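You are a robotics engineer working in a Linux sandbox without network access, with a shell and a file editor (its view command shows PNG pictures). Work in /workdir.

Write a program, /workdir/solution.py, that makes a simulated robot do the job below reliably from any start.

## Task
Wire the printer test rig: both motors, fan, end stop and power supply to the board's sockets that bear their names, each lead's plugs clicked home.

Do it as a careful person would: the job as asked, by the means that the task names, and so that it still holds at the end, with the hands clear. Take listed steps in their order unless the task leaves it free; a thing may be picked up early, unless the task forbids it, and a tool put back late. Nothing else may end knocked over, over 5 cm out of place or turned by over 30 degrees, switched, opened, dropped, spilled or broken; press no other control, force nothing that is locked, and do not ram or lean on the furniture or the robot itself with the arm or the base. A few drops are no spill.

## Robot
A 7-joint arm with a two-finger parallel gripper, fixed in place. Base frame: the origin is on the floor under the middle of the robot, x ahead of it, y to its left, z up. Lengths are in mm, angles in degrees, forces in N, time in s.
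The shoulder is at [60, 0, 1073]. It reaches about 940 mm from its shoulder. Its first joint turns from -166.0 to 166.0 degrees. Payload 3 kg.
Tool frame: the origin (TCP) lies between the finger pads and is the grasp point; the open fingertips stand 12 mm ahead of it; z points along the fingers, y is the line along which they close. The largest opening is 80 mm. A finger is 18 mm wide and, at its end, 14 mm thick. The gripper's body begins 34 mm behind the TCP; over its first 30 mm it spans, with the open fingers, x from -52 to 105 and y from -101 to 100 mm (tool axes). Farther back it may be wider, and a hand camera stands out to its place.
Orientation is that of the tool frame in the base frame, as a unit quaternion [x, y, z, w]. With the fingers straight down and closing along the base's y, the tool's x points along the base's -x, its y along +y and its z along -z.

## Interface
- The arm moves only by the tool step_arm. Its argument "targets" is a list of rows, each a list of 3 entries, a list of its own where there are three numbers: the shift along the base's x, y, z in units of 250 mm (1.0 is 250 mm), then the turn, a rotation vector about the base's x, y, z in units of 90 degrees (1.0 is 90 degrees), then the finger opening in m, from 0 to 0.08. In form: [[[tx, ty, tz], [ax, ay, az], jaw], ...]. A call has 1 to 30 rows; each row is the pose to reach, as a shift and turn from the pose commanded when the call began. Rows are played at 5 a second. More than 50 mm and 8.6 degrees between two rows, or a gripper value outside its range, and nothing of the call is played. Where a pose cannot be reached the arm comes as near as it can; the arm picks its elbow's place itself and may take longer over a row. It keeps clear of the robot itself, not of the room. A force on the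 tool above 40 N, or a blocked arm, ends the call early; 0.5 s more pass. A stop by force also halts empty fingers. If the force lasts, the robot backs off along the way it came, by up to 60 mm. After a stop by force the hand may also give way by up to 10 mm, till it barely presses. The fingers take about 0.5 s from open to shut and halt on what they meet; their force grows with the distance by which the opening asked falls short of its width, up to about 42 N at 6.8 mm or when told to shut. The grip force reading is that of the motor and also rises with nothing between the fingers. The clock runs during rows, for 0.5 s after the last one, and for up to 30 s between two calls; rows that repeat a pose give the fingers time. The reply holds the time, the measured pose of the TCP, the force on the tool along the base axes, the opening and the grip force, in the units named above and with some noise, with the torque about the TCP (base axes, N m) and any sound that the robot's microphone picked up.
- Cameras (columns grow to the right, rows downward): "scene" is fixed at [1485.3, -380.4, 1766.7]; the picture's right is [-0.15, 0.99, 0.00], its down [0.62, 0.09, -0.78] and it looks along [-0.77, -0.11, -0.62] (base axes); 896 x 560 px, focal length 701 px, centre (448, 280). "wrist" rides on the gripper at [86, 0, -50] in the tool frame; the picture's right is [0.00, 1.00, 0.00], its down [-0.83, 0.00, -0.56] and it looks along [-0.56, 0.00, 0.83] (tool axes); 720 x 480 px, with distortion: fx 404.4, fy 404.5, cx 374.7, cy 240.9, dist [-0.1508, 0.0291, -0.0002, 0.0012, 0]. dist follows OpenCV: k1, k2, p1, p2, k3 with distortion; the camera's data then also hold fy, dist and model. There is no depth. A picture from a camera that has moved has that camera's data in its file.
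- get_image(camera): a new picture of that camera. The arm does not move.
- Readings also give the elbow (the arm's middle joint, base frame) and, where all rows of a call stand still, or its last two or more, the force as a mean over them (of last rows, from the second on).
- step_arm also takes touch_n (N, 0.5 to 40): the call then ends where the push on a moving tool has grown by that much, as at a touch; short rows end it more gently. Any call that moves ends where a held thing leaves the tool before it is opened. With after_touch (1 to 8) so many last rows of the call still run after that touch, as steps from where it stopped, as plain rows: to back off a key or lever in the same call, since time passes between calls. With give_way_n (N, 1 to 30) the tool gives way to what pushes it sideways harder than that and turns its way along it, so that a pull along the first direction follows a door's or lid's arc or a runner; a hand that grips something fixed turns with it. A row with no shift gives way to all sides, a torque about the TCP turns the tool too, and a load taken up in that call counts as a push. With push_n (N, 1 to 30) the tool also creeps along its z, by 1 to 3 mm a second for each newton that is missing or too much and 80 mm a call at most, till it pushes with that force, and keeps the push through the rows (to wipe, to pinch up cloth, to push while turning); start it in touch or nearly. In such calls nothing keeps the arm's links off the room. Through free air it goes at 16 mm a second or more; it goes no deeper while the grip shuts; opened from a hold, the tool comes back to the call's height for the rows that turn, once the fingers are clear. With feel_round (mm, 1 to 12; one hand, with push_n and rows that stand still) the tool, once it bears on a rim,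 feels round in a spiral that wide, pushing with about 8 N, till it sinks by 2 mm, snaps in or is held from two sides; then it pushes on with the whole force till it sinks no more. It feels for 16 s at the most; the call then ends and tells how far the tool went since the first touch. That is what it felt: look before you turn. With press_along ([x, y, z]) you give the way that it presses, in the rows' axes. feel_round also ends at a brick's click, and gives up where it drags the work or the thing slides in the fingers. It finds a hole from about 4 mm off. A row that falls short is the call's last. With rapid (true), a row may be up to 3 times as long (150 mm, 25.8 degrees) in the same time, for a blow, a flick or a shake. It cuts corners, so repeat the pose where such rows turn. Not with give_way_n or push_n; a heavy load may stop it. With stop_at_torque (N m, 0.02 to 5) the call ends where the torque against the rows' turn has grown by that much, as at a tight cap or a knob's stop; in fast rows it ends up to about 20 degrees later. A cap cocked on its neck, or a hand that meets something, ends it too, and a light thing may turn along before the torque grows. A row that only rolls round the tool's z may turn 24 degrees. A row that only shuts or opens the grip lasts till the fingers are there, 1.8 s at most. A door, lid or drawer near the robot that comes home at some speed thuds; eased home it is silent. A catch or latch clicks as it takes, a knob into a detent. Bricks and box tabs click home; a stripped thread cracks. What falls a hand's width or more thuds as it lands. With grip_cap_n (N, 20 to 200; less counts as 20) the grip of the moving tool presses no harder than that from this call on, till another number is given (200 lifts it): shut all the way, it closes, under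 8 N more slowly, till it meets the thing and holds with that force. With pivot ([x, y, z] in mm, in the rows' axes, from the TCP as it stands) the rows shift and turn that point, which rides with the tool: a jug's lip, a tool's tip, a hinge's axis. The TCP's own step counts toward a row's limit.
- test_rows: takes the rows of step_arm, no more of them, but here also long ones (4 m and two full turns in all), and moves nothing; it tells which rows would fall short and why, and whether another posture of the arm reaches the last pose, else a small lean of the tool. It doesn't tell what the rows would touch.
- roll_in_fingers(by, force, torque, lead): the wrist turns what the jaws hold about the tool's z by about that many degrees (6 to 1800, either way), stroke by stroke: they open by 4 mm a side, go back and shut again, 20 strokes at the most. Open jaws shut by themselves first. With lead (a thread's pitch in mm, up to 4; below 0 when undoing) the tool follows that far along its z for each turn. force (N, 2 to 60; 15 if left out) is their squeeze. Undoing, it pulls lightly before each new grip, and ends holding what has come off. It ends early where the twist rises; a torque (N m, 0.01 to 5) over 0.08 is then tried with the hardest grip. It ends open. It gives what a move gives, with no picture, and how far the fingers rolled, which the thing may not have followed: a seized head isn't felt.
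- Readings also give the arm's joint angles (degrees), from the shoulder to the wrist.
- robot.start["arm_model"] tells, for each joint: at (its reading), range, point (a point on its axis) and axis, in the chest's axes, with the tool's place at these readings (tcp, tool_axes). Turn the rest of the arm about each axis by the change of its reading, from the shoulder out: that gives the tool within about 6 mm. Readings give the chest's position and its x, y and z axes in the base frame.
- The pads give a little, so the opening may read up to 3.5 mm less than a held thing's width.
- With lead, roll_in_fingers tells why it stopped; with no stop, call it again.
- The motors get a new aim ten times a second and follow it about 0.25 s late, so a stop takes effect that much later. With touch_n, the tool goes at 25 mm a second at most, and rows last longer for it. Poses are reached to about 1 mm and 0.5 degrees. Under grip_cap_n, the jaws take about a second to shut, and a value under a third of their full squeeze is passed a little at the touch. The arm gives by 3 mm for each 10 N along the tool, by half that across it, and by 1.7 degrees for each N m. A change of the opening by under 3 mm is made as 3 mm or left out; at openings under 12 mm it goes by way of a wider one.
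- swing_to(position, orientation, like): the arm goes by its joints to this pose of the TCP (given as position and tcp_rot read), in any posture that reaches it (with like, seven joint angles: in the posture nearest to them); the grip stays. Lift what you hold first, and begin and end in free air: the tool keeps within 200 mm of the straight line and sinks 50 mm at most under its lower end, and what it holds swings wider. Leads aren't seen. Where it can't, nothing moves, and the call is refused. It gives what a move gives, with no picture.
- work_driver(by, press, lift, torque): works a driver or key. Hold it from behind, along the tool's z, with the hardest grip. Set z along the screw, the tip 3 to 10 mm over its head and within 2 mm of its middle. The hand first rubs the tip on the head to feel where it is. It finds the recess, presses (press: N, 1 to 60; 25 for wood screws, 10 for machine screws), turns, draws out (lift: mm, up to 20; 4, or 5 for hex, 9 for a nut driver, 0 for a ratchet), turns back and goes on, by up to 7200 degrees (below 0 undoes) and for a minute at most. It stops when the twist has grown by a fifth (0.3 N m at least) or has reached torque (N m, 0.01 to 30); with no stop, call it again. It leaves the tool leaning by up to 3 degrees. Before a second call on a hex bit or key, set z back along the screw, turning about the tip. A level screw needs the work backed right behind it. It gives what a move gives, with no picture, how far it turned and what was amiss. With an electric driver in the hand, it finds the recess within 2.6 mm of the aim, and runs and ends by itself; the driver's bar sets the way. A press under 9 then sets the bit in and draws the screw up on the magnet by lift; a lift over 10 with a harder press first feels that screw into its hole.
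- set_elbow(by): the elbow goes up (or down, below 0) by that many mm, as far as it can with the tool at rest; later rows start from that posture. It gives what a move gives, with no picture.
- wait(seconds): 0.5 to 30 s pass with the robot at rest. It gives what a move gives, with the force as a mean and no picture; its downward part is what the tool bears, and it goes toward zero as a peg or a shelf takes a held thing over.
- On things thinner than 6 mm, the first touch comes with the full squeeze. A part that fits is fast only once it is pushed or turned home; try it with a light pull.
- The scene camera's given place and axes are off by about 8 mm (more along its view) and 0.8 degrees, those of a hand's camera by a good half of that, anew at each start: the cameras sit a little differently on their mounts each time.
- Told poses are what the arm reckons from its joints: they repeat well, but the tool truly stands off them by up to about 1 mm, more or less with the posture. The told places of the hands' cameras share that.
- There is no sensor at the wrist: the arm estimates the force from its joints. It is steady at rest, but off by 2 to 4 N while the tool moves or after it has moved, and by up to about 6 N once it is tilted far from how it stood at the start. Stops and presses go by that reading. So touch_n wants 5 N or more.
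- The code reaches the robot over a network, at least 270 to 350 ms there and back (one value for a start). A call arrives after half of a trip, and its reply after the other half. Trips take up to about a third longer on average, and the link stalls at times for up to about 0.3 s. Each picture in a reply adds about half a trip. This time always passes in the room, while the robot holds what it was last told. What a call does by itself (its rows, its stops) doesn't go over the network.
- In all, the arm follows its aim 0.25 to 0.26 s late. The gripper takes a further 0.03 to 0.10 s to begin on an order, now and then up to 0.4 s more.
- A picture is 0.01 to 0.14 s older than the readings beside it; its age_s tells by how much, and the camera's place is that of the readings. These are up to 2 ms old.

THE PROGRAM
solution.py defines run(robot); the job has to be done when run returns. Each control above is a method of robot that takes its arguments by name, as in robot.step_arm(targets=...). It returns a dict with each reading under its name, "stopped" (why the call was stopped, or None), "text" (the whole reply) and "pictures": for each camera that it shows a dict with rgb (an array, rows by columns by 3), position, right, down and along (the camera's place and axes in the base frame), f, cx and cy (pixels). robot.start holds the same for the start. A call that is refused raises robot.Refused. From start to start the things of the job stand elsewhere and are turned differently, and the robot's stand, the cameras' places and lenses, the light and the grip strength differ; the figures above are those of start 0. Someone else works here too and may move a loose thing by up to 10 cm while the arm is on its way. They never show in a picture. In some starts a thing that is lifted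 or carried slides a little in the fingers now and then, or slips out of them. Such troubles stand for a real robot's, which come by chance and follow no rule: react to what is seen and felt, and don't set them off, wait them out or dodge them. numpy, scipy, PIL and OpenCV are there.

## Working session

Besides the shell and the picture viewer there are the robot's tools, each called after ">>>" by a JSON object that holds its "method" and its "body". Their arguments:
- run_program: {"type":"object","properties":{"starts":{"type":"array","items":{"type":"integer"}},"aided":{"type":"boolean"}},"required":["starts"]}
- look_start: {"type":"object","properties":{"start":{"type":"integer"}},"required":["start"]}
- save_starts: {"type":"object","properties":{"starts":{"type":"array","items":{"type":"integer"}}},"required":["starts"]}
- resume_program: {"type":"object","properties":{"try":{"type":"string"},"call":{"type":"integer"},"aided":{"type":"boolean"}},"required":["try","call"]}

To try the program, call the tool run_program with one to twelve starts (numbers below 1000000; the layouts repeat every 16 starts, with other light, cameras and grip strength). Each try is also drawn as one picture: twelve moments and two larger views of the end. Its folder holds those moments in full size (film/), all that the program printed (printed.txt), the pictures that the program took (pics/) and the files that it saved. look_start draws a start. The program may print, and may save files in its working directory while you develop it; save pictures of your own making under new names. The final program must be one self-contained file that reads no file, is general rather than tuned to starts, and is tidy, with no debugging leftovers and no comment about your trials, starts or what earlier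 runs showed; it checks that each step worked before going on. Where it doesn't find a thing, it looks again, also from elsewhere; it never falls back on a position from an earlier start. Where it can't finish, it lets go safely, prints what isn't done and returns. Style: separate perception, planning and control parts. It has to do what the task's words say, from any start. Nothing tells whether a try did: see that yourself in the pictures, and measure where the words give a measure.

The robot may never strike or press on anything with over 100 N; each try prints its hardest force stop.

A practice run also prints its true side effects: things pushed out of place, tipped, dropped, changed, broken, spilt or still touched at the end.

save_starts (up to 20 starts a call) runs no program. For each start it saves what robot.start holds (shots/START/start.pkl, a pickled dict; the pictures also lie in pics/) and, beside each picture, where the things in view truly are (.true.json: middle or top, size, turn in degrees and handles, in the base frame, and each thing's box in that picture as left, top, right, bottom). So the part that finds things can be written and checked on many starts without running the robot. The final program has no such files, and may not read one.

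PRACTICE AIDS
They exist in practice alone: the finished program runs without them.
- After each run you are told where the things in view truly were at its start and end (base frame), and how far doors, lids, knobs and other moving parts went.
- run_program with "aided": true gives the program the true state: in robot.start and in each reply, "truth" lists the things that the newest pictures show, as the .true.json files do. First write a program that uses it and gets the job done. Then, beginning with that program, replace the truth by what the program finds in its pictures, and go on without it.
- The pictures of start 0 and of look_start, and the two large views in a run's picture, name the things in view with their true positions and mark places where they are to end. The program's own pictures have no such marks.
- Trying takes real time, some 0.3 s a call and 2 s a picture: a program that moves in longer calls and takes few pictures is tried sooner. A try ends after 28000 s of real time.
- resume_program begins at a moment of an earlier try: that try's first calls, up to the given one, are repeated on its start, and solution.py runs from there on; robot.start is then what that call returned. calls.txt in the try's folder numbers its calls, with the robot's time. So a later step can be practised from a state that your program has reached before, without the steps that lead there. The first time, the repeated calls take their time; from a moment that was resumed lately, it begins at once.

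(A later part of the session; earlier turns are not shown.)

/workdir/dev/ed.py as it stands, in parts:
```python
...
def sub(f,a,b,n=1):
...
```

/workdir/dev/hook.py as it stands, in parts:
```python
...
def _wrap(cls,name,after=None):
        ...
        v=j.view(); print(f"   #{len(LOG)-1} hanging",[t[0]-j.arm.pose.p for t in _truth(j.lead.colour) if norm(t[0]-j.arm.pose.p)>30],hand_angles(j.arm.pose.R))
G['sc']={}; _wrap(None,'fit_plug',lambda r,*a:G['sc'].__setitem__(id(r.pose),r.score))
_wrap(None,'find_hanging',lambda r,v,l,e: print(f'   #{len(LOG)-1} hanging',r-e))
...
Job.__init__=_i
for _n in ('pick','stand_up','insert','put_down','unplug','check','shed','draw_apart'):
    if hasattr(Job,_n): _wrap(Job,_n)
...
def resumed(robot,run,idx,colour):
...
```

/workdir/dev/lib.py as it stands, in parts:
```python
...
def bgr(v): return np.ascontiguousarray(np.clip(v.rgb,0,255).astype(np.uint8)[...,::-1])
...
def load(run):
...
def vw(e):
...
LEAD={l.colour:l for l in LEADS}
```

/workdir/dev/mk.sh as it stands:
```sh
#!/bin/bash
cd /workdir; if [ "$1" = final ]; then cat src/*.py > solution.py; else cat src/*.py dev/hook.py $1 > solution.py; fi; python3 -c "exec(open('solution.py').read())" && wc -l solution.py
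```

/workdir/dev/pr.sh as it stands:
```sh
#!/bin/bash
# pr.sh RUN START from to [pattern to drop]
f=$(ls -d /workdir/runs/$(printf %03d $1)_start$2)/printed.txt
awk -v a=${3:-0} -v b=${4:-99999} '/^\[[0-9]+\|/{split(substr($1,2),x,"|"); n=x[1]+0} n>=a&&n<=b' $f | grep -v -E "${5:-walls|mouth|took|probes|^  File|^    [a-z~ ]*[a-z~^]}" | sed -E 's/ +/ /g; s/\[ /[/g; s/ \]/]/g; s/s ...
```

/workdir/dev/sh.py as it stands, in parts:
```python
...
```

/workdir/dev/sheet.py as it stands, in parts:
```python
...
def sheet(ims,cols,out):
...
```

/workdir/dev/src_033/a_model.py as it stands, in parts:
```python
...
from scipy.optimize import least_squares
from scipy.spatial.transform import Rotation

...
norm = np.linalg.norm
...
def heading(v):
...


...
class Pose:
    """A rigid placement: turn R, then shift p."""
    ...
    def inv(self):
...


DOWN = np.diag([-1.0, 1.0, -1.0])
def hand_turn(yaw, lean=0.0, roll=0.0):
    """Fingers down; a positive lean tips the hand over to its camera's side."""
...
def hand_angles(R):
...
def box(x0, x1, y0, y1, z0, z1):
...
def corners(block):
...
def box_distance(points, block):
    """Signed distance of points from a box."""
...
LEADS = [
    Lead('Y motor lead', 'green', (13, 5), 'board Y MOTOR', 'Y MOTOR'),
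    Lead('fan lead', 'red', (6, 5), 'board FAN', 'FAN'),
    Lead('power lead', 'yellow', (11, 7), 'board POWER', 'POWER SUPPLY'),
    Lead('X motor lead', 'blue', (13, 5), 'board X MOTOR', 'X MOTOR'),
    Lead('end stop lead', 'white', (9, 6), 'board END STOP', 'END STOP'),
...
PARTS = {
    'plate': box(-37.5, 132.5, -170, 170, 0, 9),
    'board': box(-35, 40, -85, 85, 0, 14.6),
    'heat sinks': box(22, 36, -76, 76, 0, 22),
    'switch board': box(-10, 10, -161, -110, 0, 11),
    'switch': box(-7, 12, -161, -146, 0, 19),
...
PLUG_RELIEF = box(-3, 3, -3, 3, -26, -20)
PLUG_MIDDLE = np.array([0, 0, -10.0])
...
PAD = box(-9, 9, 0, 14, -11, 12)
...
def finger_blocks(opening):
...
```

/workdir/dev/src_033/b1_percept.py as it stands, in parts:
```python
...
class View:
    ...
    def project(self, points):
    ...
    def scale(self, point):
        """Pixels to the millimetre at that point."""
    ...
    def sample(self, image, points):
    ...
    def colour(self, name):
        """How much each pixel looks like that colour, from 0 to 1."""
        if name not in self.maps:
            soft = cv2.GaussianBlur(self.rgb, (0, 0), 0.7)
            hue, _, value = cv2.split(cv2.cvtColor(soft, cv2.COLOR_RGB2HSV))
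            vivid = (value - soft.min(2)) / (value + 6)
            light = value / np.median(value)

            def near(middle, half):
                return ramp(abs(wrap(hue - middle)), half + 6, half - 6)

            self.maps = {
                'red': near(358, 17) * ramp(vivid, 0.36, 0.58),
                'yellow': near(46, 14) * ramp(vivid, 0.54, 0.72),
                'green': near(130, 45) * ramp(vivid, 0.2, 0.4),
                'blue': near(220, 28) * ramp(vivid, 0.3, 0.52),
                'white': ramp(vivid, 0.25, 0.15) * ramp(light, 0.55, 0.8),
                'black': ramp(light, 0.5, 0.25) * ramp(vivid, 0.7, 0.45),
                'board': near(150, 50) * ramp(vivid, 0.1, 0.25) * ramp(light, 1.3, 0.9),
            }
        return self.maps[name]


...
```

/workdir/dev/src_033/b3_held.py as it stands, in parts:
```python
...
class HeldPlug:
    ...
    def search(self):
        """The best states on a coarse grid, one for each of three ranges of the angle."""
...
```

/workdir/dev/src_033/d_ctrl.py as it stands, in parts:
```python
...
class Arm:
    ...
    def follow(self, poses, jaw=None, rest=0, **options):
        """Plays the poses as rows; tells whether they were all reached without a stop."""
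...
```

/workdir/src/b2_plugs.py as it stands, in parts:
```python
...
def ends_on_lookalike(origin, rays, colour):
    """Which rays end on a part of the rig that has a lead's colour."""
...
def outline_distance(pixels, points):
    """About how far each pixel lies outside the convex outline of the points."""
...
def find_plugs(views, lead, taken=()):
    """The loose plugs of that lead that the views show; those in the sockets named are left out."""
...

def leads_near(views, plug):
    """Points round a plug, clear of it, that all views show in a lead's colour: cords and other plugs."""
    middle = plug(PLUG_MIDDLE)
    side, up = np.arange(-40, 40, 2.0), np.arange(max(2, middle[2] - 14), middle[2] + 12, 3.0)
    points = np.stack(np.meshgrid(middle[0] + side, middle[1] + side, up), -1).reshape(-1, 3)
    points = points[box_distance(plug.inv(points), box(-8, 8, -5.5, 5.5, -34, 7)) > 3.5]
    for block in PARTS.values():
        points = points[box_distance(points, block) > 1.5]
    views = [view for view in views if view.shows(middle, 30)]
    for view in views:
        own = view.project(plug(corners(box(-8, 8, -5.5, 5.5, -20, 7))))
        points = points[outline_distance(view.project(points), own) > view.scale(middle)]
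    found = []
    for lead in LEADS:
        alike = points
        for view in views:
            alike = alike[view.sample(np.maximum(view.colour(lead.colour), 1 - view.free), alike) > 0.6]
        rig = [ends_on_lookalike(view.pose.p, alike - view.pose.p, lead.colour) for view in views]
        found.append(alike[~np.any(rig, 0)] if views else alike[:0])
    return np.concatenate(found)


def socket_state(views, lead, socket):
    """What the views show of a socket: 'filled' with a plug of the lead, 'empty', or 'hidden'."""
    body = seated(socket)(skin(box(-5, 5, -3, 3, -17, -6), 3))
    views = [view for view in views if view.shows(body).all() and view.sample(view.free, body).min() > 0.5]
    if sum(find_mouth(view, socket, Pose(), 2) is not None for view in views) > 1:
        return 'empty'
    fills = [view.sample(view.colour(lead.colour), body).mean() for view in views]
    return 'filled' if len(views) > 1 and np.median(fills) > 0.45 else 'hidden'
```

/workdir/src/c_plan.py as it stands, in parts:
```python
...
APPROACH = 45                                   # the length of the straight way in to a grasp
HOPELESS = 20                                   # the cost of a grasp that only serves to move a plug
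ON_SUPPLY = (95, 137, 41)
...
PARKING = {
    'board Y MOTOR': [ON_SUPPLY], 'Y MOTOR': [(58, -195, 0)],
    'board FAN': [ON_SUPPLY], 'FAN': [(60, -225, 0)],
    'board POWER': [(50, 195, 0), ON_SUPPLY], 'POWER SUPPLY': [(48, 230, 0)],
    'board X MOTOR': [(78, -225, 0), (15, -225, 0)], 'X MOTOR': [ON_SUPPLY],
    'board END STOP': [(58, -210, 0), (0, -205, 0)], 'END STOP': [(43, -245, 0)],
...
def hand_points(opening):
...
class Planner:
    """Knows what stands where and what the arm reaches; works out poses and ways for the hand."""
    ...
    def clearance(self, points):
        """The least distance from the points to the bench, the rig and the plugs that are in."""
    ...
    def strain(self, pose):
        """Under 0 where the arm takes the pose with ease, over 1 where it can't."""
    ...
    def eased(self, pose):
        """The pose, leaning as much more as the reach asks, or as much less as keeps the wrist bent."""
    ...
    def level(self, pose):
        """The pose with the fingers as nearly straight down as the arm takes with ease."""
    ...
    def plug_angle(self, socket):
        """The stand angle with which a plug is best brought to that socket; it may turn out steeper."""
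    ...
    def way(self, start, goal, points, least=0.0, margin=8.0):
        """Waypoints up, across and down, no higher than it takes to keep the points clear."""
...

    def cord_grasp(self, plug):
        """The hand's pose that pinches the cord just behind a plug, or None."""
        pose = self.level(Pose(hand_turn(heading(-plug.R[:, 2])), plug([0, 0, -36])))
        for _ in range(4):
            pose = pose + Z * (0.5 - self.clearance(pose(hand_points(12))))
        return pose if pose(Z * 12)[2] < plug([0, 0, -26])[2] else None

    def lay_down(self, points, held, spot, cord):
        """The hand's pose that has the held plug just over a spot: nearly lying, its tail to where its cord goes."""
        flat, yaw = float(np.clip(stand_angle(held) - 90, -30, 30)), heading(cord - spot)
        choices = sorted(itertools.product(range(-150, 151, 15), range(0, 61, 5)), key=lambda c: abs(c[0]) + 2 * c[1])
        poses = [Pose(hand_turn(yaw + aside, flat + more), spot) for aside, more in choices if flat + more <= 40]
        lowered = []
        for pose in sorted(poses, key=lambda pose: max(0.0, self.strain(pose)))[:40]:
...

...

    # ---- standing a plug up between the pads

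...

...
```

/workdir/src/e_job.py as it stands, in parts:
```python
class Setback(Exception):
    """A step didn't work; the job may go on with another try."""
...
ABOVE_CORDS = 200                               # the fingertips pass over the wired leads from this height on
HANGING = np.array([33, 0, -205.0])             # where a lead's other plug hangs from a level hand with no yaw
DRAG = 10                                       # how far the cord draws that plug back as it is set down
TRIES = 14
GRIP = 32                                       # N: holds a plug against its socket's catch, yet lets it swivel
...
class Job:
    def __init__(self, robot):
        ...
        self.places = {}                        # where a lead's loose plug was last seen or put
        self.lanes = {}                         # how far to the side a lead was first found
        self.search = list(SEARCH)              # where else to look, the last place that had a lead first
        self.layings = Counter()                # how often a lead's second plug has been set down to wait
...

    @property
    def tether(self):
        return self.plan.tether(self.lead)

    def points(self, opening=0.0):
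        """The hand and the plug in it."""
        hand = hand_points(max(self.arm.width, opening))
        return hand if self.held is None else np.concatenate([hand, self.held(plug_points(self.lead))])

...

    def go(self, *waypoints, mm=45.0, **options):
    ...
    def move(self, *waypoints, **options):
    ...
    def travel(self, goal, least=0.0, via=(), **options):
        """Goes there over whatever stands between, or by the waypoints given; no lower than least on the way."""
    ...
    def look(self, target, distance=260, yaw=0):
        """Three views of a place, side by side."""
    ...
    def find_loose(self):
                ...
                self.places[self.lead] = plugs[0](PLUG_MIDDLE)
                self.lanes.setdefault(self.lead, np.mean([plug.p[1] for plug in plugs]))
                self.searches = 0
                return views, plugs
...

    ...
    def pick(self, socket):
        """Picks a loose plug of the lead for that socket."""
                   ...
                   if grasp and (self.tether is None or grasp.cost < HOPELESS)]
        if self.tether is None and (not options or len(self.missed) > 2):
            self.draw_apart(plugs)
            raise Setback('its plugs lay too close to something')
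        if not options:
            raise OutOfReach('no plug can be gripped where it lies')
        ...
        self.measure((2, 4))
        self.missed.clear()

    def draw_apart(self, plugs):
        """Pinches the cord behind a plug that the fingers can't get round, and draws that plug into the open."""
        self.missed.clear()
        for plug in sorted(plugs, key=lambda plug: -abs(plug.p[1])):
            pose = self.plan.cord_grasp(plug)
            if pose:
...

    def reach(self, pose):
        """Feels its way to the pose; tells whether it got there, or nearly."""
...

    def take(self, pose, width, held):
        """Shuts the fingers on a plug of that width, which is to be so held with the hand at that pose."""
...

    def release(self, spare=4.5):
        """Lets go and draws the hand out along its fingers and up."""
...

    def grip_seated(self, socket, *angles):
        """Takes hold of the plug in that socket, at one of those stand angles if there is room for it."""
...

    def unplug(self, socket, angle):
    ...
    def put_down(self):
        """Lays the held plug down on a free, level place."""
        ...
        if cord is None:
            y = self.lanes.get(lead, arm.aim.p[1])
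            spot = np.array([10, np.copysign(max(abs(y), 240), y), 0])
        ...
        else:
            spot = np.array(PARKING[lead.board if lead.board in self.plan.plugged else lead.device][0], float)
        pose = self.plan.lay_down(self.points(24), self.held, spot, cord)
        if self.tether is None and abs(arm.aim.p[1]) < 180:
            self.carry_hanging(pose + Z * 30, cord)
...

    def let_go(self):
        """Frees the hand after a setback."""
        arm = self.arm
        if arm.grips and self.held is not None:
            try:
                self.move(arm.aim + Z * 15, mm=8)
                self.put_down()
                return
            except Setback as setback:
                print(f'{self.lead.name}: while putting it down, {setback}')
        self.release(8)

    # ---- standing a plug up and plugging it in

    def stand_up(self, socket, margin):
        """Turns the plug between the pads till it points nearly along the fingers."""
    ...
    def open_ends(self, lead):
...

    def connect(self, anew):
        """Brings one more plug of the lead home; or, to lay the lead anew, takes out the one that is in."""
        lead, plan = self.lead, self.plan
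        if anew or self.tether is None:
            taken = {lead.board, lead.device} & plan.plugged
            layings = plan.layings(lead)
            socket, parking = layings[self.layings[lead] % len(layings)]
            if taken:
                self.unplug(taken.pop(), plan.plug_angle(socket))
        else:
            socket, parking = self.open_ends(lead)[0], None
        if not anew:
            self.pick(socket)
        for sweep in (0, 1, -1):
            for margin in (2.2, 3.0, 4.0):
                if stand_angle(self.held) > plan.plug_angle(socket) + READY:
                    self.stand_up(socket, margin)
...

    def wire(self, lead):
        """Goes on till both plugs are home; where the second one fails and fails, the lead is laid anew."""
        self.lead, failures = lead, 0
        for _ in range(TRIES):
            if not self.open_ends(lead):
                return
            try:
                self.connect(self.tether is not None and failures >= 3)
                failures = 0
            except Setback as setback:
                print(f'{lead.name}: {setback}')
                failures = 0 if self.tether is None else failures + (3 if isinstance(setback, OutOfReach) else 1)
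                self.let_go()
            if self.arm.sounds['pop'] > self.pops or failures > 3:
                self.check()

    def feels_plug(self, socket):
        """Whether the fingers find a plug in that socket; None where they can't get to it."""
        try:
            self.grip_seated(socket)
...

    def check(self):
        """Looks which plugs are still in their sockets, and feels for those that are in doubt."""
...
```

View /workdir/v/a.png

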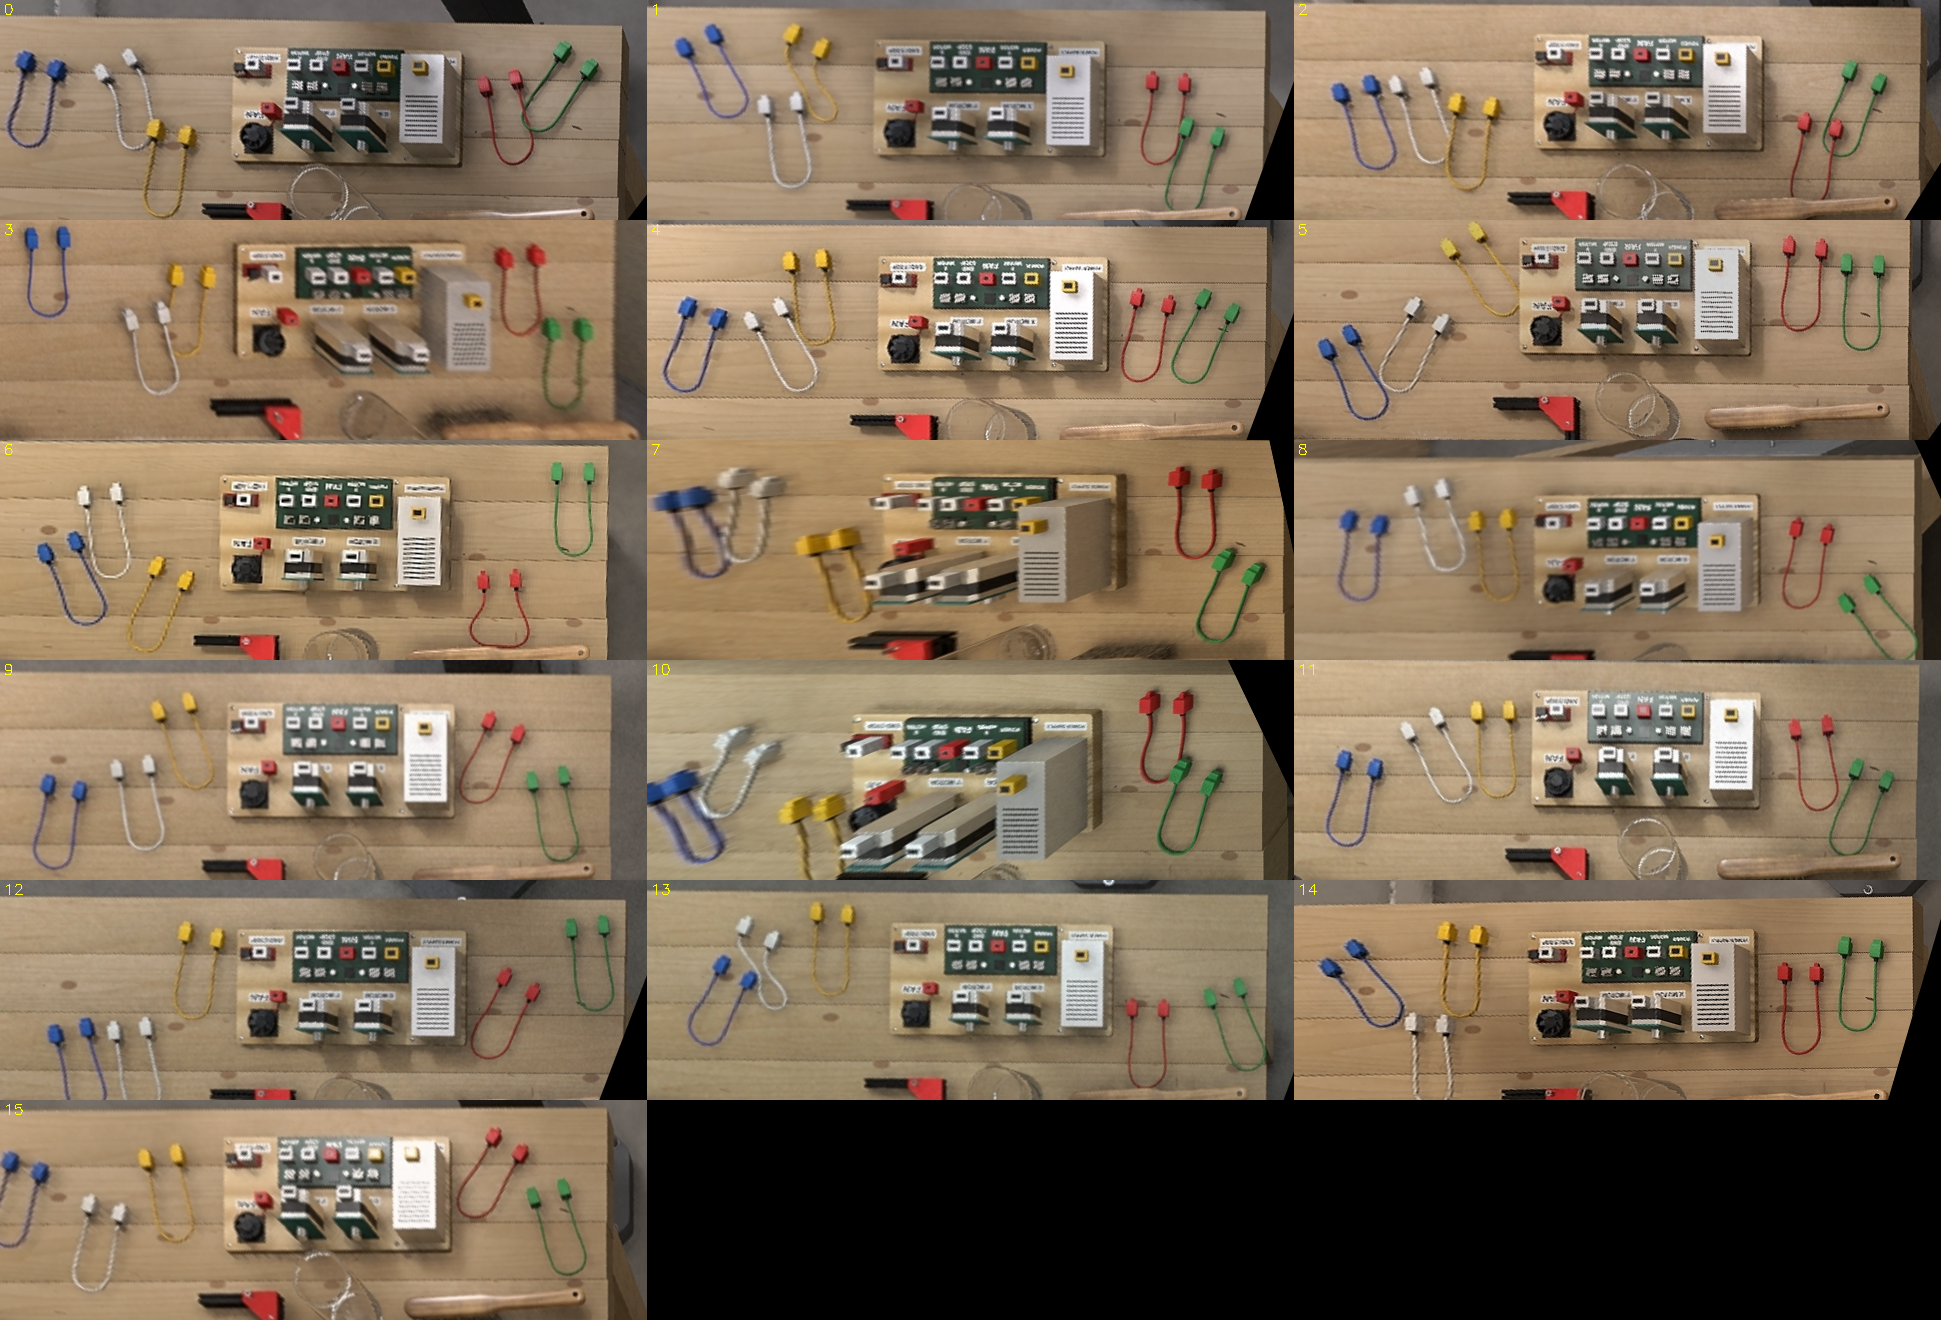

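```bash
cd /workdir/dev && cat > e4.py <<'E'
from ed import *
between('b2','def leads_near','def socket_state','''def lead_points(views, lead, block):
    """The points in a block that the views, or all but one in six of them, show in the lead's colour."""
    points = np.stack(np.meshgrid(*(np.arange(lo, hi, 2.0) for lo, hi in block.T)), -1).reshape(-1, 3)
    spare = np.full(len(points), len(views) // 6)
    for view in views:
        spare -= view.sample(cv2.dilate(view.colour(lead.colour), np.ones((2, 2))) * view.free, points) < 0.6
        points, spare = points[spare >= 0], spare[spare >= 0]
    for view in views:
        spare -= ends_on_lookalike(view.pose.p, points - view.pose.p, lead.colour)
    return points[(spare >= 0) & np.all([box_distance(points, part) > 1 for part in PARTS.values()], 0)]


def leads_near(views, plug):
    """Points of cords and other plugs round a plug."""
    middle = plug(PLUG_MIDDLE)
    views = [view for view in views if view.sample(view.free, middle[None])[0] > 0.5]
    block = box(-40, 40, -40, 40, max(2 - middle[2], -14), 12) + middle
    points = np.concatenate([lead_points(views, lead, block) for lead in LEADS])
    points = points[box_distance(plug.inv(points), box(-8, 8, -5.5, 5.5, -34, 7)) > 3.5]
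    for view in views:
        own = view.project(plug(corners(box(-8, 8, -5.5, 5.5, -20, 7))))
        points = points[outline_distance(view.project(points), own) > view.scale(middle)]
    return points


def crossing(views, lead, plug):
    """Where the cord of a plug on the bench meets another lead, or None."""
    block = box(-140, 140, -140, 140, 2.5, 3) + plug.p * [1, 1, 0]
    own = lead_points(views, lead, block)
    others = np.concatenate([lead_points(views, other, block) for other in LEADS if other != lead])
    if not len(own) or not len(others):
        return None
    met = own[(KDTree(others).query(own)[0] < 4.5) & (norm(own - plug.p, axis=1) > 45)]
    return met.mean(0) if len(met) else None


def cord_stretches(points):
    """The middles and directions of the thin, straight stretches among a lead's points."""
    found = []
    for point in points[np.unique(np.round(points / 6), axis=0, return_index=True)[1]]:
        near = points[norm(points - point, axis=1) < 11]
        if len(near) > 8:
            spread, axes = np.linalg.eigh(np.cov(near.T))
            if spread[1] < 2.4 ** 2 and spread[2] > 4.2 ** 2:
                found.append((near.mean(0), axes[:, 2]))
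    return found


''')
sub('a','from scipy.spatial.transform','from scipy.spatial import KDTree\nfrom scipy.spatial.transform')
between('c','    def cord_grasp','    def lay_down','''    def pinch(self, stretches, leads, ends):
        """The hand's pose that pinches one of those stretches of a cord, near one of its ends and clear of the leads' points."""
        hand, found = hand_points(PINCH_OPENING), []
        between = box(-11, 11, -PINCH_OPENING / 2 - 15, PINCH_OPENING / 2 + 15, -60, 14)
        for (middle, along), side in itertools.product(stretches, (1, -1)):
            pose = self.level(Pose(hand_turn(heading(along * side)), middle))
            pose = pose + pose.R[:, 2] * -3
            for _ in range(4):
                pose = pose + pose.R[:, 2] * min(0.0, self.clearance(pose(hand)))
            depth = PAD[1, 2] - pose.inv(middle)[2]
            if abs(along[2]) > 0.8 or depth < -1 or self.clearance(pose(hand)) < -0.3 or self.strain(pose) > 1:
                continue
            inside = leads[box_distance(pose.inv(leads), between) < 0]
            strays = (norm(np.cross(inside - middle, along), axis=1) > 5).sum()
            far = min([norm(middle - end) for end in ends], default=0)
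            cost = strays / 3 + far / 40 + max(0, 5 - depth) / 2 + 2 * max(0, self.strain(pose)) + abs(hand_angles(pose.R)[0]) / 180
            found.append((cost, pose))
        return min(found, key=lambda f: f[0])[1] if found else None

''')
sub('c','HOPELESS = 20 ','PINCH_OPENING = 14                              # the fingers\' opening round a cord\nHOPELESS = 20 ')
sub('d','''    @property
    def force(self):''','''    @property
    def pinches(self):
        """Whether the shut fingers hold something as thin as a cord."""
        return self.jaw == 0 and 1.2 < self.width <= 8

    @property
    def force(self):''')

sub('e','''        if self.tether is None and (not options or len(self.missed) > 2):
            self.draw_apart(plugs)
            raise Setback('its plugs lay too close to something')
''','')
sub('e','''        self.missed.clear()

    def draw_apart''','''        self.missed.clear()
        met = crossing(views, lead, plug) if self.tether is None else None
        if met is not None:
            away = (plug.p - met) * [1, 1, 0]
            self.go(*plan.way(self.arm.aim, plan.eased(self.arm.aim + away / norm(away) * 55), self.points()), mm=15)

    def draw_apart''')
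between('e','    def draw_apart','    def reach','''    def pinch_cord(self):
        """Takes a loose lead by its cord, where neither plug can be gripped; gives the length that will hang down."""
        arm, lead = self.arm, self.lead
        place = self.places.get(lead, self.search[0])
        views = self.look(place) + self.look(place, yaw=65)
        block = box(-130, 130, -130, 130, 1.5, 120) + np.multiply(place, [1, 1, 0])
        points = {other: lead_points(views, other, block) for other in LEADS}
        ends = [plug(PLUG_RELIEF.mean(0)) for plug in find_plugs(views[:3], lead, self.plan.plugged)]
        pose = self.plan.pinch(cord_stretches(points[lead]), np.concatenate(list(points.values())), ends)
        if not pose:
            raise Setback('the cord can not be pinched where it lies')
        self.travel(pose + pose.R[:, 2] * -40, ABOVE_CORDS, jaw=PINCH_OPENING)
        self.reach(pose)
        arm.follow([], jaw=0, rest=1, grip_cap_n=GRIP)
        if not arm.pinches:
            raise Setback('the fingers missed the cord')
        return -HANGING[2] - min([norm(pose.p - end) for end in ends] + [100])

    def lay_out(self, length):
        """Lifts a lead by its pinched cord, of which that length hangs down, and lays it along the free bench."""
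        plan, start = self.plan, self.arm.aim
        spot = np.array([0, self.free_lane(), 0])
        up, over = (plan.level(Pose(R, [*p[:2], ABOVE_CORDS + length])) for R, p in ((start.R, start.p), (DOWN, spot)))
        self.move(plan.eased(start + Z * 60), mm=5, touch_n=14)
        self.move(up, over, mm=30, rest=5)
        arc = [spot + [0.6 * length * np.sin(a), a * 15, 20 + length * np.cos(a)] for a in np.linspace(0, np.pi / 2, 14)]
        self.move(*(plan.level(Pose(DOWN, p)) for p in arc), mm=20)
        self.places[self.lead] = spot + X * 40
        self.release(30)

    def free_lane(self):
        """How far to the left a lead can be put down: the first lead keeps its place, the others take that of the second."""
        return 260 if self.plan.plugged else max(260, self.lane)

''')
sub('e','''        self.lanes = {}                         # how far to the side a lead was first found
''','''        self.lane = None                        # how far to the left the first lead lay
''')
sub('e','''                self.lanes.setdefault(self.lead, np.mean([plug.p[1] for plug in plugs]))
''','''                self.lane = self.lane or np.mean([plug.p[1] for plug in plugs])
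''')
between('e','            y = self.lanes.get','        else:\n            spot = np.array(PARKING','''            spot = np.array([10, self.free_lane(), 0])
            cord = spot + [130, 50, 0]
''')
sub('e',"if self.tether is None and abs(arm.aim.p[1]) < 180:","if self.tether is None and arm.aim.p[1] < 180:")
between('e','    def let_go','    # ---- standing a plug','''    def let_go(self):
        """Frees the hand after a setback."""
        arm = self.arm
        if self.held is not None and (arm.grips or arm.pinches):
            if arm.pinches:
                self.held = self.held + self.held.R[:, 2] * 18
            try:
                self.move(arm.aim + Z * 15, mm=8)
                self.put_down()
                return
            except Setback as setback:
                print(f'{self.lead.name}: while putting it down, {setback}')
        self.release(8, 45)

''')
between('e','    def release','    def grip_seated','''    def release(self, spare=4.5, then=None):
        """Lets go and draws the hand out along its fingers; then up, with that opening."""
        arm = self.arm
        arm.follow([Pose(arm.aim.R, arm.pose.p)])
        arm.follow([], jaw=max(arm.width, 11) + spare, rest=1)
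        self.held = None
        if arm.aim.p[2] < ABOVE_CORDS:
            self.go(arm.aim + arm.aim.R[:, 2] * -25, mm=12)
            self.go(self.plan.eased(arm.aim + Z * 90), mm=30, jaw=then)

''')
between('e','    def connect(','        for sweep in (0, 1','''    def connect(self, anew):
        """Brings one more plug of the lead home; anew, it first takes up the whole lead, even out of its socket."""
        lead, plan = self.lead, self.plan
        taken = {lead.board, lead.device} & plan.plugged
        if taken and not anew:
            socket, parking = self.open_ends(lead)[0], None
        else:
            layings = plan.layings(lead)
            socket, parking = layings[self.layings[lead] % len(layings)]
        if anew and taken:
            self.unplug(taken.pop(), plan.plug_angle(socket))
        else:
            if anew:
                self.lay_out(self.pinch_cord())
            self.pick(socket)
''')
between('e','    def wire(self','    def feels_plug','''    def wire(self, lead):
        """Goes on till both plugs are home; where one fails and fails, the lead is laid anew."""
        self.lead, failures = lead, 0
        for _ in range(TRIES):
            if not self.open_ends(lead):
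                return
            anew = failures >= 3
            try:
                self.connect(anew)
                failures, doubt = 0, False
            except Setback as setback:
                print(f'{lead.name}: {setback}')
                failures = 0 if anew else failures + (3 if isinstance(setback, OutOfReach) else 1)
                doubt = anew and self.tether is not None
                self.let_go()
            if doubt or self.arm.sounds['pop'] > self.pops:
                self.check()

''')
sub('e','TRIES = 14','TRIES = 20')
sub('h',"'shed','draw_apart')","'shed','pinch_cord','lay_out')")
sub('h',"G['sc']={};","_wrap(None,'crossing',lambda r,*a: r is None or print('   crossing',r)); _wrap(Planner,'pinch',lambda r,p,s,l,e: print('   pinch',len(s),len(l),r and (r.p,hand_angles(r.R))))\nG['sc']={};")
E
python3 e4.py && cd .. && dev/mk.sh && cd dev && cat > t31.py <<'E'
from lib import *
for run in sys.argv[1:]:
    L=load(run)
    for i,e in enumerate(L):
        if len(e.get('plugs',[]))==2:
            vs=[vw(L[k]) for k in (i-2,i-1,i)]; col,p,_=min(e['plugs'],key=lambda p:abs(p[1][1][1])); t=time.time()
            print(run,i,col,crossing(vs,LEAD[col],Pose(*p)),len(leads_near(vs,Pose(*p))),round(time.time()-t,1),end=' | ')
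    print()
E
python3 t31.py 34.0 34.2 34.10 34.1 | cut -c1-400
cat > t32.py <<'E'
from lib import *
L=load(sys.argv[1]); idx=[int(a) for a in sys.argv[3:]]; lead=LEAD[sys.argv[2]]
vs=[vw(L[k]) for k in idx]; e=L[idx[2]]; pl=find_plugs(vs[:3],lead,e['plugged']); place=pl[0].p if pl else np.array([40,0,0.])
t=time.time(); block = box(-130, 130, -130, 130, 1.5, 120) + np.multiply(place, [1, 1, 0])
pts={o:lead_points(vs,o,block) for o in LEADS}; st=cord_stretches(pts[lead]); print({o.colour:len(p) for o,p in pts.items()},len(st),time.time()-t)
P=Planner(Pose(*e['frame']).inv([60,0,1073])); P.plugged=e['plugged']
q=P.pinch(st,np.concatenate(list(pts.values())),[p(PLUG_RELIEF.mean(0)) for p in pl]); print(q and (q.p,hand_angles(q.R)),time.time()-t)
ims=[]
for v in (vs[1],vs[4]):
    im=bgr(v)
    for m,a in st: cv2.line(im,*[tuple(np.int32(v.project(m+a*k))) for k in (-2,2)],(255,255,0),1)
    if q:
        for b in finger_blocks(14)[:2]: cv2.polylines(im,[cv2.convexHull(np.int32(v.project(q(corners(b)))))],True,(255,0,255))
    c=v.project(place); ims.append(cv2.resize(cv2.getRectSubPix(im,(300,260),(float(c[0]),float(c[1])+20)),None,fx=1.7,fy=1.7,interpolation=cv2.INTER_CUBIC))
sheet(ims,2,'/workdir/v/a.png')
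E
python3 t32.py 34.9 red 40 41 42 46 47 48
```

```text
1930 solution.py
34.0 7 green [ 65.3  265.15   2.5 ] 333 0.2 | 34.0 24 red None 1049 0.2 | 34.0 28 red None 1064 0.2 | 34.0 32 red None 1145 0.2 | 34.0 36 red None 1063 0.2 | 34.0 39 red None 1004 0.2 | 34.0 43 red None 1008 0.2 | 34.0 47 red None 1117 0.2 | 
34.2 7 green [130.44 269.56   2.5 ] 178 0.2 | 34.2 23 red None 241 0.2 | 34.2 41 yellow [ 131.79 -299.31    2.5 ] 34 0.1 | 34.2 56 blue [ 102.77 -424.39    2.5 ] 697 0.2 | 34.2 72 white None 214 0.1 | 
34.10 7 green None 376 0.2 | 34.10 23 red None 39 0.1 | 34.10 41 yellow None 86 0.1 | 34.10 56 blue [ 117.02 -431.18    2.5 ] 685 0.2 | 34.10 60 blue [ 144.71 -408.46    2.5 ] 607 0.1 | 34.10 77 white None 597 0.2 | 
34.1 8 green [128.05 277.73   2.5 ] 269 0.2 | 34.1 24 red None 38 0.1 | 34.1 42 yellow [  42.07 -276.78    2.5 ] 367 0.2 | 34.1 56 blue [  38.43 -401.54    2.5 ] 379 0.1 | 34.1 72 white None 113 0.2 | 
{'green': 1091, 'red': 2706, 'yellow': 0, 'blue': 0, 'white': 928} 20 2.435469388961792
(array([ 66.75,  14.42, 113.72]), array([ 8.64, -0.  ,  0.  ])) 2.5831339359283447
```

View /workdir/v/a.png

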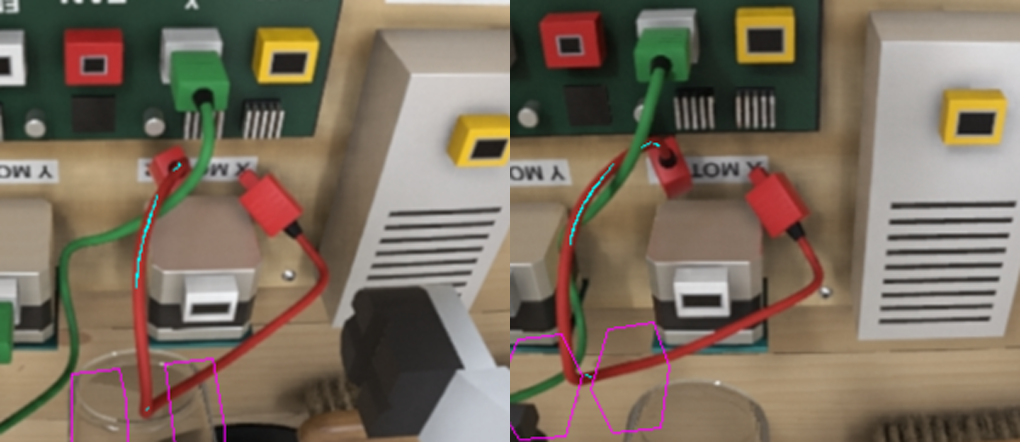

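```bash
cd /workdir/dev && cat > e5.py <<'E'
from ed import *
sub('b1','''            }
        return self.maps[name]''','''            }
            # Where a blue or green edge blurs into the wood, it looks white.
            self.maps['white'] *= 1 - cv2.dilate(np.maximum(self.maps['blue'], self.maps['green']), np.ones((5, 5)))
        return self.maps[name]''')
sub('e','1.5, 120) + np','1.5, 160) + np')
E
python3 e5.py; python3 t31.py 34.2 34.10 34.1 | cut -c1-400; cat x9.py; grep -n "^22[0-5] " ../runs/034_start9/calls.txt | cut -c1-100; grep -n "^10[5-8] " ../runs/034_start0/calls.txt | cut -c1-100
cat > x10.py <<'E'
def _run(robot):
    job=resumed(robot,'034_start9',47,'red'); job.places[job.lead]=np.array([68,70,20.]); job.lane=320
    job.lay_out(job.pinch_cord()); job.wire(job.lead)
DOTS=0
E
cd .. && dev/mk.sh dev/x10.py
```

```text
34.2 7 green [130.44 269.56   2.5 ] 178 0.2 | 34.2 23 red None 241 0.2 | 34.2 41 yellow [ 131.79 -299.31    2.5 ] 34 0.2 | 34.2 56 blue None 686 0.2 | 34.2 72 white None 214 0.2 | 
34.10 7 green None 376 0.2 | 34.10 23 red None 39 0.2 | 34.10 41 yellow None 86 0.2 | 34.10 56 blue [ 108.75 -402.72    2.5 ] 608 0.2 | 34.10 60 blue [ 107.4  -387.79    2.5 ] 580 0.2 | 34.10 77 white None 597 0.2 | 
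34.1 8 green [128.05 277.73   2.5 ] 269 0.2 | 34.1 24 red None 38 0.2 | 34.1 42 yellow [  42.07 -276.78    2.5 ] 367 0.1 | 34.1 56 blue None 374 0.1 | 34.1 72 white None 113 0.2 | 
def _run(robot):
    job=resumed(robot,'030_start3',92,'white'); a=job.arm
    a.sounds['pop']=2
    job.check(); job.wire(job.lead); job.check()
    print(job.plan.plugged)
DOTS=0
220:220 429.8 s step_arm
221:221 430.9 s step_arm
222:222 432.4 s step_arm
223:223 433.8 s step_arm
224:224 435.2 s step_arm
225:225 437.4 s step_arm
105:105 196.3 s step_arm
106:106 197.8 s step_arm
107:107 199.2 s step_arm
108:108 203.3 s step_arm
1936 solution.py
```

>>> {"method": "resume_program", "body": {"try": "034_start9", "call": 224, "aided": true}}

```text
start 9: the program ran to its end; ended at 728 s after 152 calls; force stops 0; side effects: none; picture: runs/035_start9/film.png
truly, at the start (base frame, mm): green motor lead middle [709.0, 219.0, 883.0]; green plug middle [633.0, 229.0, 885.0], turned -80.0 degrees; green plug middle [642.0, 182.0, 885.0], turned -80.0 degrees; red fan lead middle [626.0, 108.0, 883.0]; red plug middle [570.0, 160.0, 885.0], turned -115.0 degrees; red plug middle [550.0, 116.0, 885.0], turned -115.0 degrees; yellow power lead middle [603.0, -334.0, 883.0]; yellow plug middle [526.0, -332.0, 885.0], turned -74.0 degrees; yellow plug middle [539.0, -378.0, 885.0], turned -74.0 degrees; white switch lead middle [696.0, -405.0, 883.0]; white plug middle [620.0, -392.0, 885.0], turned -82.0 degrees; white plug middle [627.0, -440.0, 885.0], turned -82.0 degrees; blue motor lead middle [725.0, -535.0, 883.0]; blue plug middle [659.0, -497.0, 885.0], turned -102.0 degrees; blue plug middle [649.0, -544.0, 885.0], turned -102.0 degrees; frame corner screw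 middle [770.0, -228.0, 902.0], turned to 0.0 degrees (shut 0.0, open 1440.0)
truly, at the end (base frame, mm): green motor lead middle [632.0, -112.0, 941.0]; green plug middle [645.0, -142.0, 950.0], turned -90.0 degrees; green plug middle [563.0, -72.0, 915.0], turned -91.0 degrees; red fan lead middle [604.0, -164.0, 961.0]; red plug middle [625.0, -209.0, 914.0], turned -90.0 degrees; red plug middle [563.0, -106.0, 915.0], turned 90.0 degrees; yellow power lead middle [603.0, -334.0, 883.0]; yellow plug middle [526.0, -332.0, 885.0], turned -74.0 degrees; yellow plug middle [539.0, -378.0, 885.0], turned -74.0 degrees; white switch lead middle [696.0, -405.0, 883.0]; white plug middle [620.0, -392.0, 885.0], turned -82.0 degrees; white plug middle [627.0, -440.0, 885.0], turned -82.0 degrees; blue motor lead middle [725.0, -535.0, 883.0]; blue plug middle [659.0, -497.0, 885.0], turned -102.0 degrees; blue plug middle [649.0, -544.0, 885.0], turned -102.0 degrees; glass wash jar middle [790.0, -80.0, 925.0], turned -90.0 degrees
truly, parts that move: frame corner screw turns from 0 (shut) to 1440 (open) degrees: 0 at the start, 0 to 0 on the way, 0 at the end
 [6.8 3.4] 91 sc 0.70 w 10 exp [3.4 6. ] 90 true [6.8 5.4] [88, 88]
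[35|499] stand_up red board FAN
   wall ([56.0, 164.0, 41.0], 42, 6.0, 21)
   swing 1/5/8 1/8/12 2/10/16 4/10/16 8/9/15 11/8/14 14/7/11 17/6/13 20/5/12 21/5/13
   #11 held [-2.9  8.4] 20 sc 0.63@20 0.55@104 w 10 exp [0.5 6.5] 11 true [-4.   9.3] [17, 17]
   #12 hanging [48.2 -6.9  0. ]
[53|540] insert red board FAN
   #13 held [-2.5  8.6] 21 sc 0.62 w 10 exp [-2.9  8.4] 20 true [-1.8  8.7] [20, 20]
   mouth None
   probes [6.5, 6.6, 5.5] -> [-0.  2.] hand [-89.9  20.6  -0. ]
   push 5.5/7 3.9/10 3.4/12 2.9/12 0.0/9 True grip 28.6
[67|564] pick red FAN
   #16 plug [58.2 50.4 22.1] dir 59 dip 36 roll 28 sc 0.92 err [ 1.  -2.2  0.6] 15
   grasp [169.  -0. -16.] [56.6 46.5 30.3] open 35 w 11.0 cost 22.8 others 199
fan lead: no plug can be gripped where it lies
[75|584] unplug red board FAN
     [77] [-9.2  0.2 56.6] F [ 4.2 -0.1  1.5] w 20.2 0.1 stopped in row 7: the force on the tool changed by as much as was aske 
   took w 15.4 f 31.5 off [ 0.   0.  -0.2]
     [82] [-4.2  0.3 67.2] F [ 4.1  1.2 -2.5] w 15.4 31.6  pop
   #17 held [-1.5  6.9] 25 sc 0.61 w 15 exp [-1.   7.8] 21 true [-1.1  8. ] [24, 18]
   #18 hanging [21.3  6.9  0. ]
[86|611] insert red FAN
   #19 held [1.9 5.5] 31 sc 0.59 w 15 exp [-1.5  6.9] 25 true [-0.9  8.6] [29, 21]
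   mouth [1.5 0.5 0. ]
   probes [7.4, 7.2, 7.2, 7.3, 6.1] -> [-4.  0.] hand [-0.4 31.   0.4]
   push 6.3/7 5.0/10 4.6/11 4.2/12 0.3/8 True grip 31.5
[102|640] pick red board FAN
   #22 plug [  63.  -198.4   11.4] dir -101 dip 25 roll 88 sc 0.92 err [ 0.3 -1.3  0.9] 74
   grasp [88.5 -0.   8. ] [  64.4 -195.8   18.9] open 27 w 11.0 cost 7.1 others 215
   took w 10.3 f 27.8 off [ 0.  -0.2 -0.3]
   #24 held [1.1 6.9] 61 sc 0.72 w 10 exp [2.5 7.4] 62 true [0.3 7.5] [21, -31]
[115|660] stand_up red board FAN
   wall ([-1.0, -118.0, 24.0], 31, 5.0, 13)
   swing 0/7/13 0/9/18 2/9/19 5/9/19 5/13/25 5/16/31
   #25 held [-1.5  7.7] 42 sc 0.58@42 0.60@43 w 10 exp [-0.6  7.1] 42 true [-2.7  8.4] [22, 23]
[126|677] stand_up red board FAN
   wall ([0.0, -56.0, 25.0], 33, 4.0, 8)
   swing 0/7/14 3/7/15 6/7/14 8/7/14
   #26 held [-0.8 10.7] -13 sc 0.61@-13 0.55@22 w 10 exp [-4.4  7.1] 11 true [-7.   8.9] [17, 17]
[135|694] insert red board FAN
   #27 held [-5.3  8.4] 13 sc 0.69 w 10 exp [-0.8 10.7] -13 true [-3.1  9.7] [-13, -13]
   mouth [-1.  -0.6  0. ]
   probes [7.0, 6.8, 5.8] -> [0. 2.] hand [-90.1  13.1   0.1]
   push 5.8/7 4.7/8 3.6/12 0.4/9 True grip 28.3
cpu 30
```

```bash
cd /workdir && head -14 runs/035_start9/printed.txt | cut -c1-170; cd dev; python3 sh.py 35.9 3 0.55 8 12 15
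```

```text
[0|435] pinch_cord red 
   #5 plug [69.2 69.8 20.1] dir -139 dip 34 roll 3 sc 0.91 err [ 2.3 -1.9  0.6] 109
   pinch 48 4334 (array([38.2, 10.2, 99.6]), array([-8.4, -0. ,  0. ]))
[15|462] lay_out red 
[22|480] pick red board FAN
   #8 plug [ 73.7 283.1   8.2] dir 108 dip -2 roll 89 sc 0.92 err [ 1.5 -2.5  1. ] 26
   #8 plug [ 60.5 223.9   8.5] dir 109 dip -1 roll 89 sc 0.92 err [ 1.1 -3.6  1.3] 175
   grasp [-72.1 -10.   -0. ] [ 75.  279.1  14.7] open 23 w 11.0 cost 5.8 others 158
   grasp [-71.2  -0.    0. ] [ 61.4 221.   14.8] open 23 w 11.0 cost 6.7 others 445
   took w 10.4 f 28.9 off [-0.1 -0.4 -0.3]
   #10 held [6.8 3.4] 91 sc 0.70 w 10 exp [3.4 6. ] 90 true [6.8 5.4] [88, 88]
[35|499] stand_up red board FAN
   wall ([56.0, 164.0, 41.0], 42, 6.0, 21)
   swing 1/5/8 1/8/12 2/10/16 4/10/16 8/9/15 11/8/14 14/7/11 17/6/13 20/5/12 21/5/13
```

View /workdir/v/a.png

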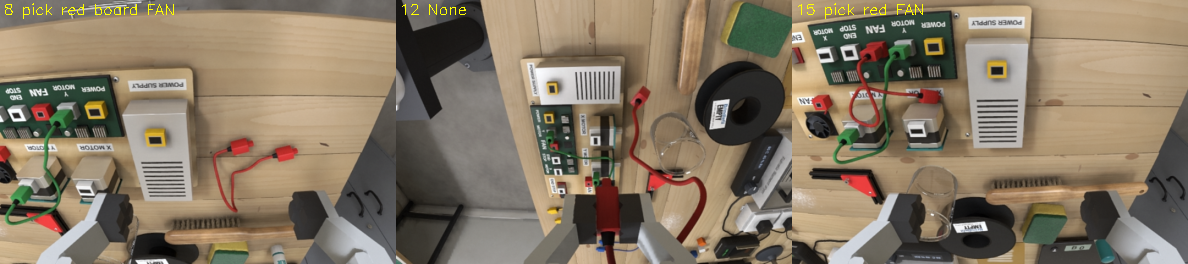

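```bash
cd /workdir && cat > dev/sb.sh <<'E'
#!/bin/bash
# sb.sh RUN : setbacks and stops of all starts
for d in /workdir/runs/$(printf %03d $1)_start*; do echo "== $(basename $d) stand_ups $(grep -c stand_up $d/printed.txt) inserts $(grep -c '] insert' $d/printed.txt) t $(tail -1 $d/calls.log | awk '{for(i=1;i<=NF;i++) if($i ~ /^[0-9]+\.[0-9]$/){print $i; exit}}')"
awk '/^\[[0-9]+\|/{step=$0} /lead:|^Not|^All|^Stop|^The|Error|Enough$|stopped|SHORT|pop|thud|state|REFUSED|crossing/{if(step!=last){print step; last=step} print "    " $0}' $d/printed.txt | sed -E 's/ +/ /g; s/\[ /[/g; s/ \]/]/g; s/stopped in row ([0-9]+): (.{25}).*/STOP\1 \2/' | cut -c1-120 | head -${2:-30}; done
E
chmod +x dev/sb.sh; dev/sb.sh 34 | awk '/^==/{p=($2!~/start0|start9/)} p'
```

```text
== 034_start1 stand_ups 10 inserts 10 t 857.3
[456|850] check white 
 All ten plugs have clicked home.
== 034_start10 stand_ups 12 inserts 10 t 932.0
[279|536] pick blue board X MOTOR
 [290] [67.7 -422.2 13.3] F [-3.4 0.7 5.5] w 23.8 0.0 STOP1 the force on the tool pas
 X motor lead: the fingers did not close squarely on the plug
[485|919] check white 
 All ten plugs have clicked home.
== 034_start2 stand_ups 13 inserts 10 t 881.1
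[468|872] check white 
 All ten plugs have clicked home.
== 034_start4 stand_ups 13 inserts 10 t 867.8
[463|861] check white 
 All ten plugs have clicked home.
```

```bash
cd /workdir && dev/pr.sh 34 10 279 292 'xxxx'; sed -n '/^28[6-9] \|^29[0-3] /p' runs/034_start10/calls.log | cut -c1-250; cd dev; python3 sh.py 34.10 3 0.55 55 57 59
```

```text
[279|536] pick blue board X MOTOR
 #56 plug [82.2 -469.5 4.5] dir -151 dip 0 roll 13 sc 0.92 err [-0. -0.3 -1.2] 1
 #56 plug [64.8 -424.4 4.9] dir -154 dip 1 roll 13 sc 0.90 err [0.6 -0.2 -1.8] 1
 grasp [29. -0. 0.] [84.9 -468. 13.] open 32 w 16.0 cost 3.1 others 108
 grasp [45.5 -0. 0.] [67.6 -423.1 13.] open 36 w 16.0 cost 5.4 others 311
 [290] [67.7 -422.2 13.3] F [-3.4 0.7 5.5] w 23.8 0.0 STOP1 the force on the tool pas
 took w 23.8 f 0.0 off [0.8 0.5 0.3]
X motor lead: the fingers did not close squarely on the plug
286 pick blue board X MOTOR 548.9 9  [  67.3 -423.5   58.1] [45.8 -0.  -0.1] F [-0.8  1.3 -1.1] 50.0 0.1 [-50.  50.  36.  72. -29.  67. -59.] | 
288 pick blue board X MOTOR 551.0 2  [  67.3 -422.9   32.6] [45.8 -0.   0. ] F [-2.6  0.4 -0.2] 36.0 0.1 [-49.  51.  35.  73. -29.  65. -58.] | 
289 pick blue board X MOTOR 552.7 4 8 [  67.8 -422.6   13.3] [45.8 -0.   0. ] F [-2.5  0.5  1.9] 36.0 0.0 [-49.  52.  34.  73. -30.  63. -58.] | 
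290 pick blue board X MOTOR 553.8 2  [  67.7 -422.2   13.3] [45.8 -0.  -0.1] F [-3.4  0.7  5.5] 23.8 0.0 [-49.  52.  34.  74. -30.  63. -58.] | stops so far: 1, the hardest at 40 N stopped in row 1: the force on the tool passed its limit at 40 N (the
291 None 555.1 1  [  67.8 -422.3   13.4] [45.8 -0.  -0.1] F [0.6 0.  0.1] 15.0 30.9 [-49.  52.  34.  73. -30.  63. -58.] | stops so far: 1, the hardest at 40 N
292 None 556.5 2  [  67.8 -422.3   13.4] [45.8 -0.  -0.1] F [ 0.6 -0.  -0.3] 23.1 0.1 [-49.  52.  34.  73. -30.  63. -58.] | stops so far: 1, the hardest at 40 N
293 None 558.0 3  [  67.5 -422.2   37.8] [45.8 -0.  -0.1] F [-0.6  1.9  0.7] 23.1 0.1 [-49.  50.  34.  73. -29.  65. -58.] | stops so far: 1, the hardest at 40 N
```

View /workdir/v/a.png

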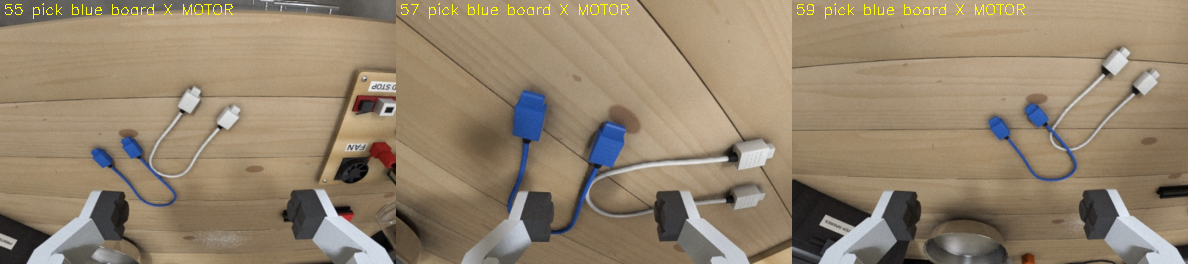

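```bash
cd /workdir/dev && cat > e6.py <<'E'
from ed import *
sub('e','''        arm.follow([], jaw=0, rest=1, grip_cap_n=GRIP)
        if not arm.grips or''','''        self.shut()
        if not arm.grips or''')
sub('e','''        arm.follow([], jaw=0, rest=1, grip_cap_n=GRIP)
        if not arm.pinches''','''        self.shut()
        if not arm.pinches''')
sub('e','''    def take(self''','''    def shut(self):
        """Shuts the fingers; if they run up on something, a little higher."""
        if not self.arm.follow([], jaw=0, rest=1, grip_cap_n=GRIP):
            self.arm.follow([self.arm.aim + Z], rest=2)

    def take(self''')
E
python3 e6.py; cd ..; dev/mk.sh
```

```text
1937 solution.py
```

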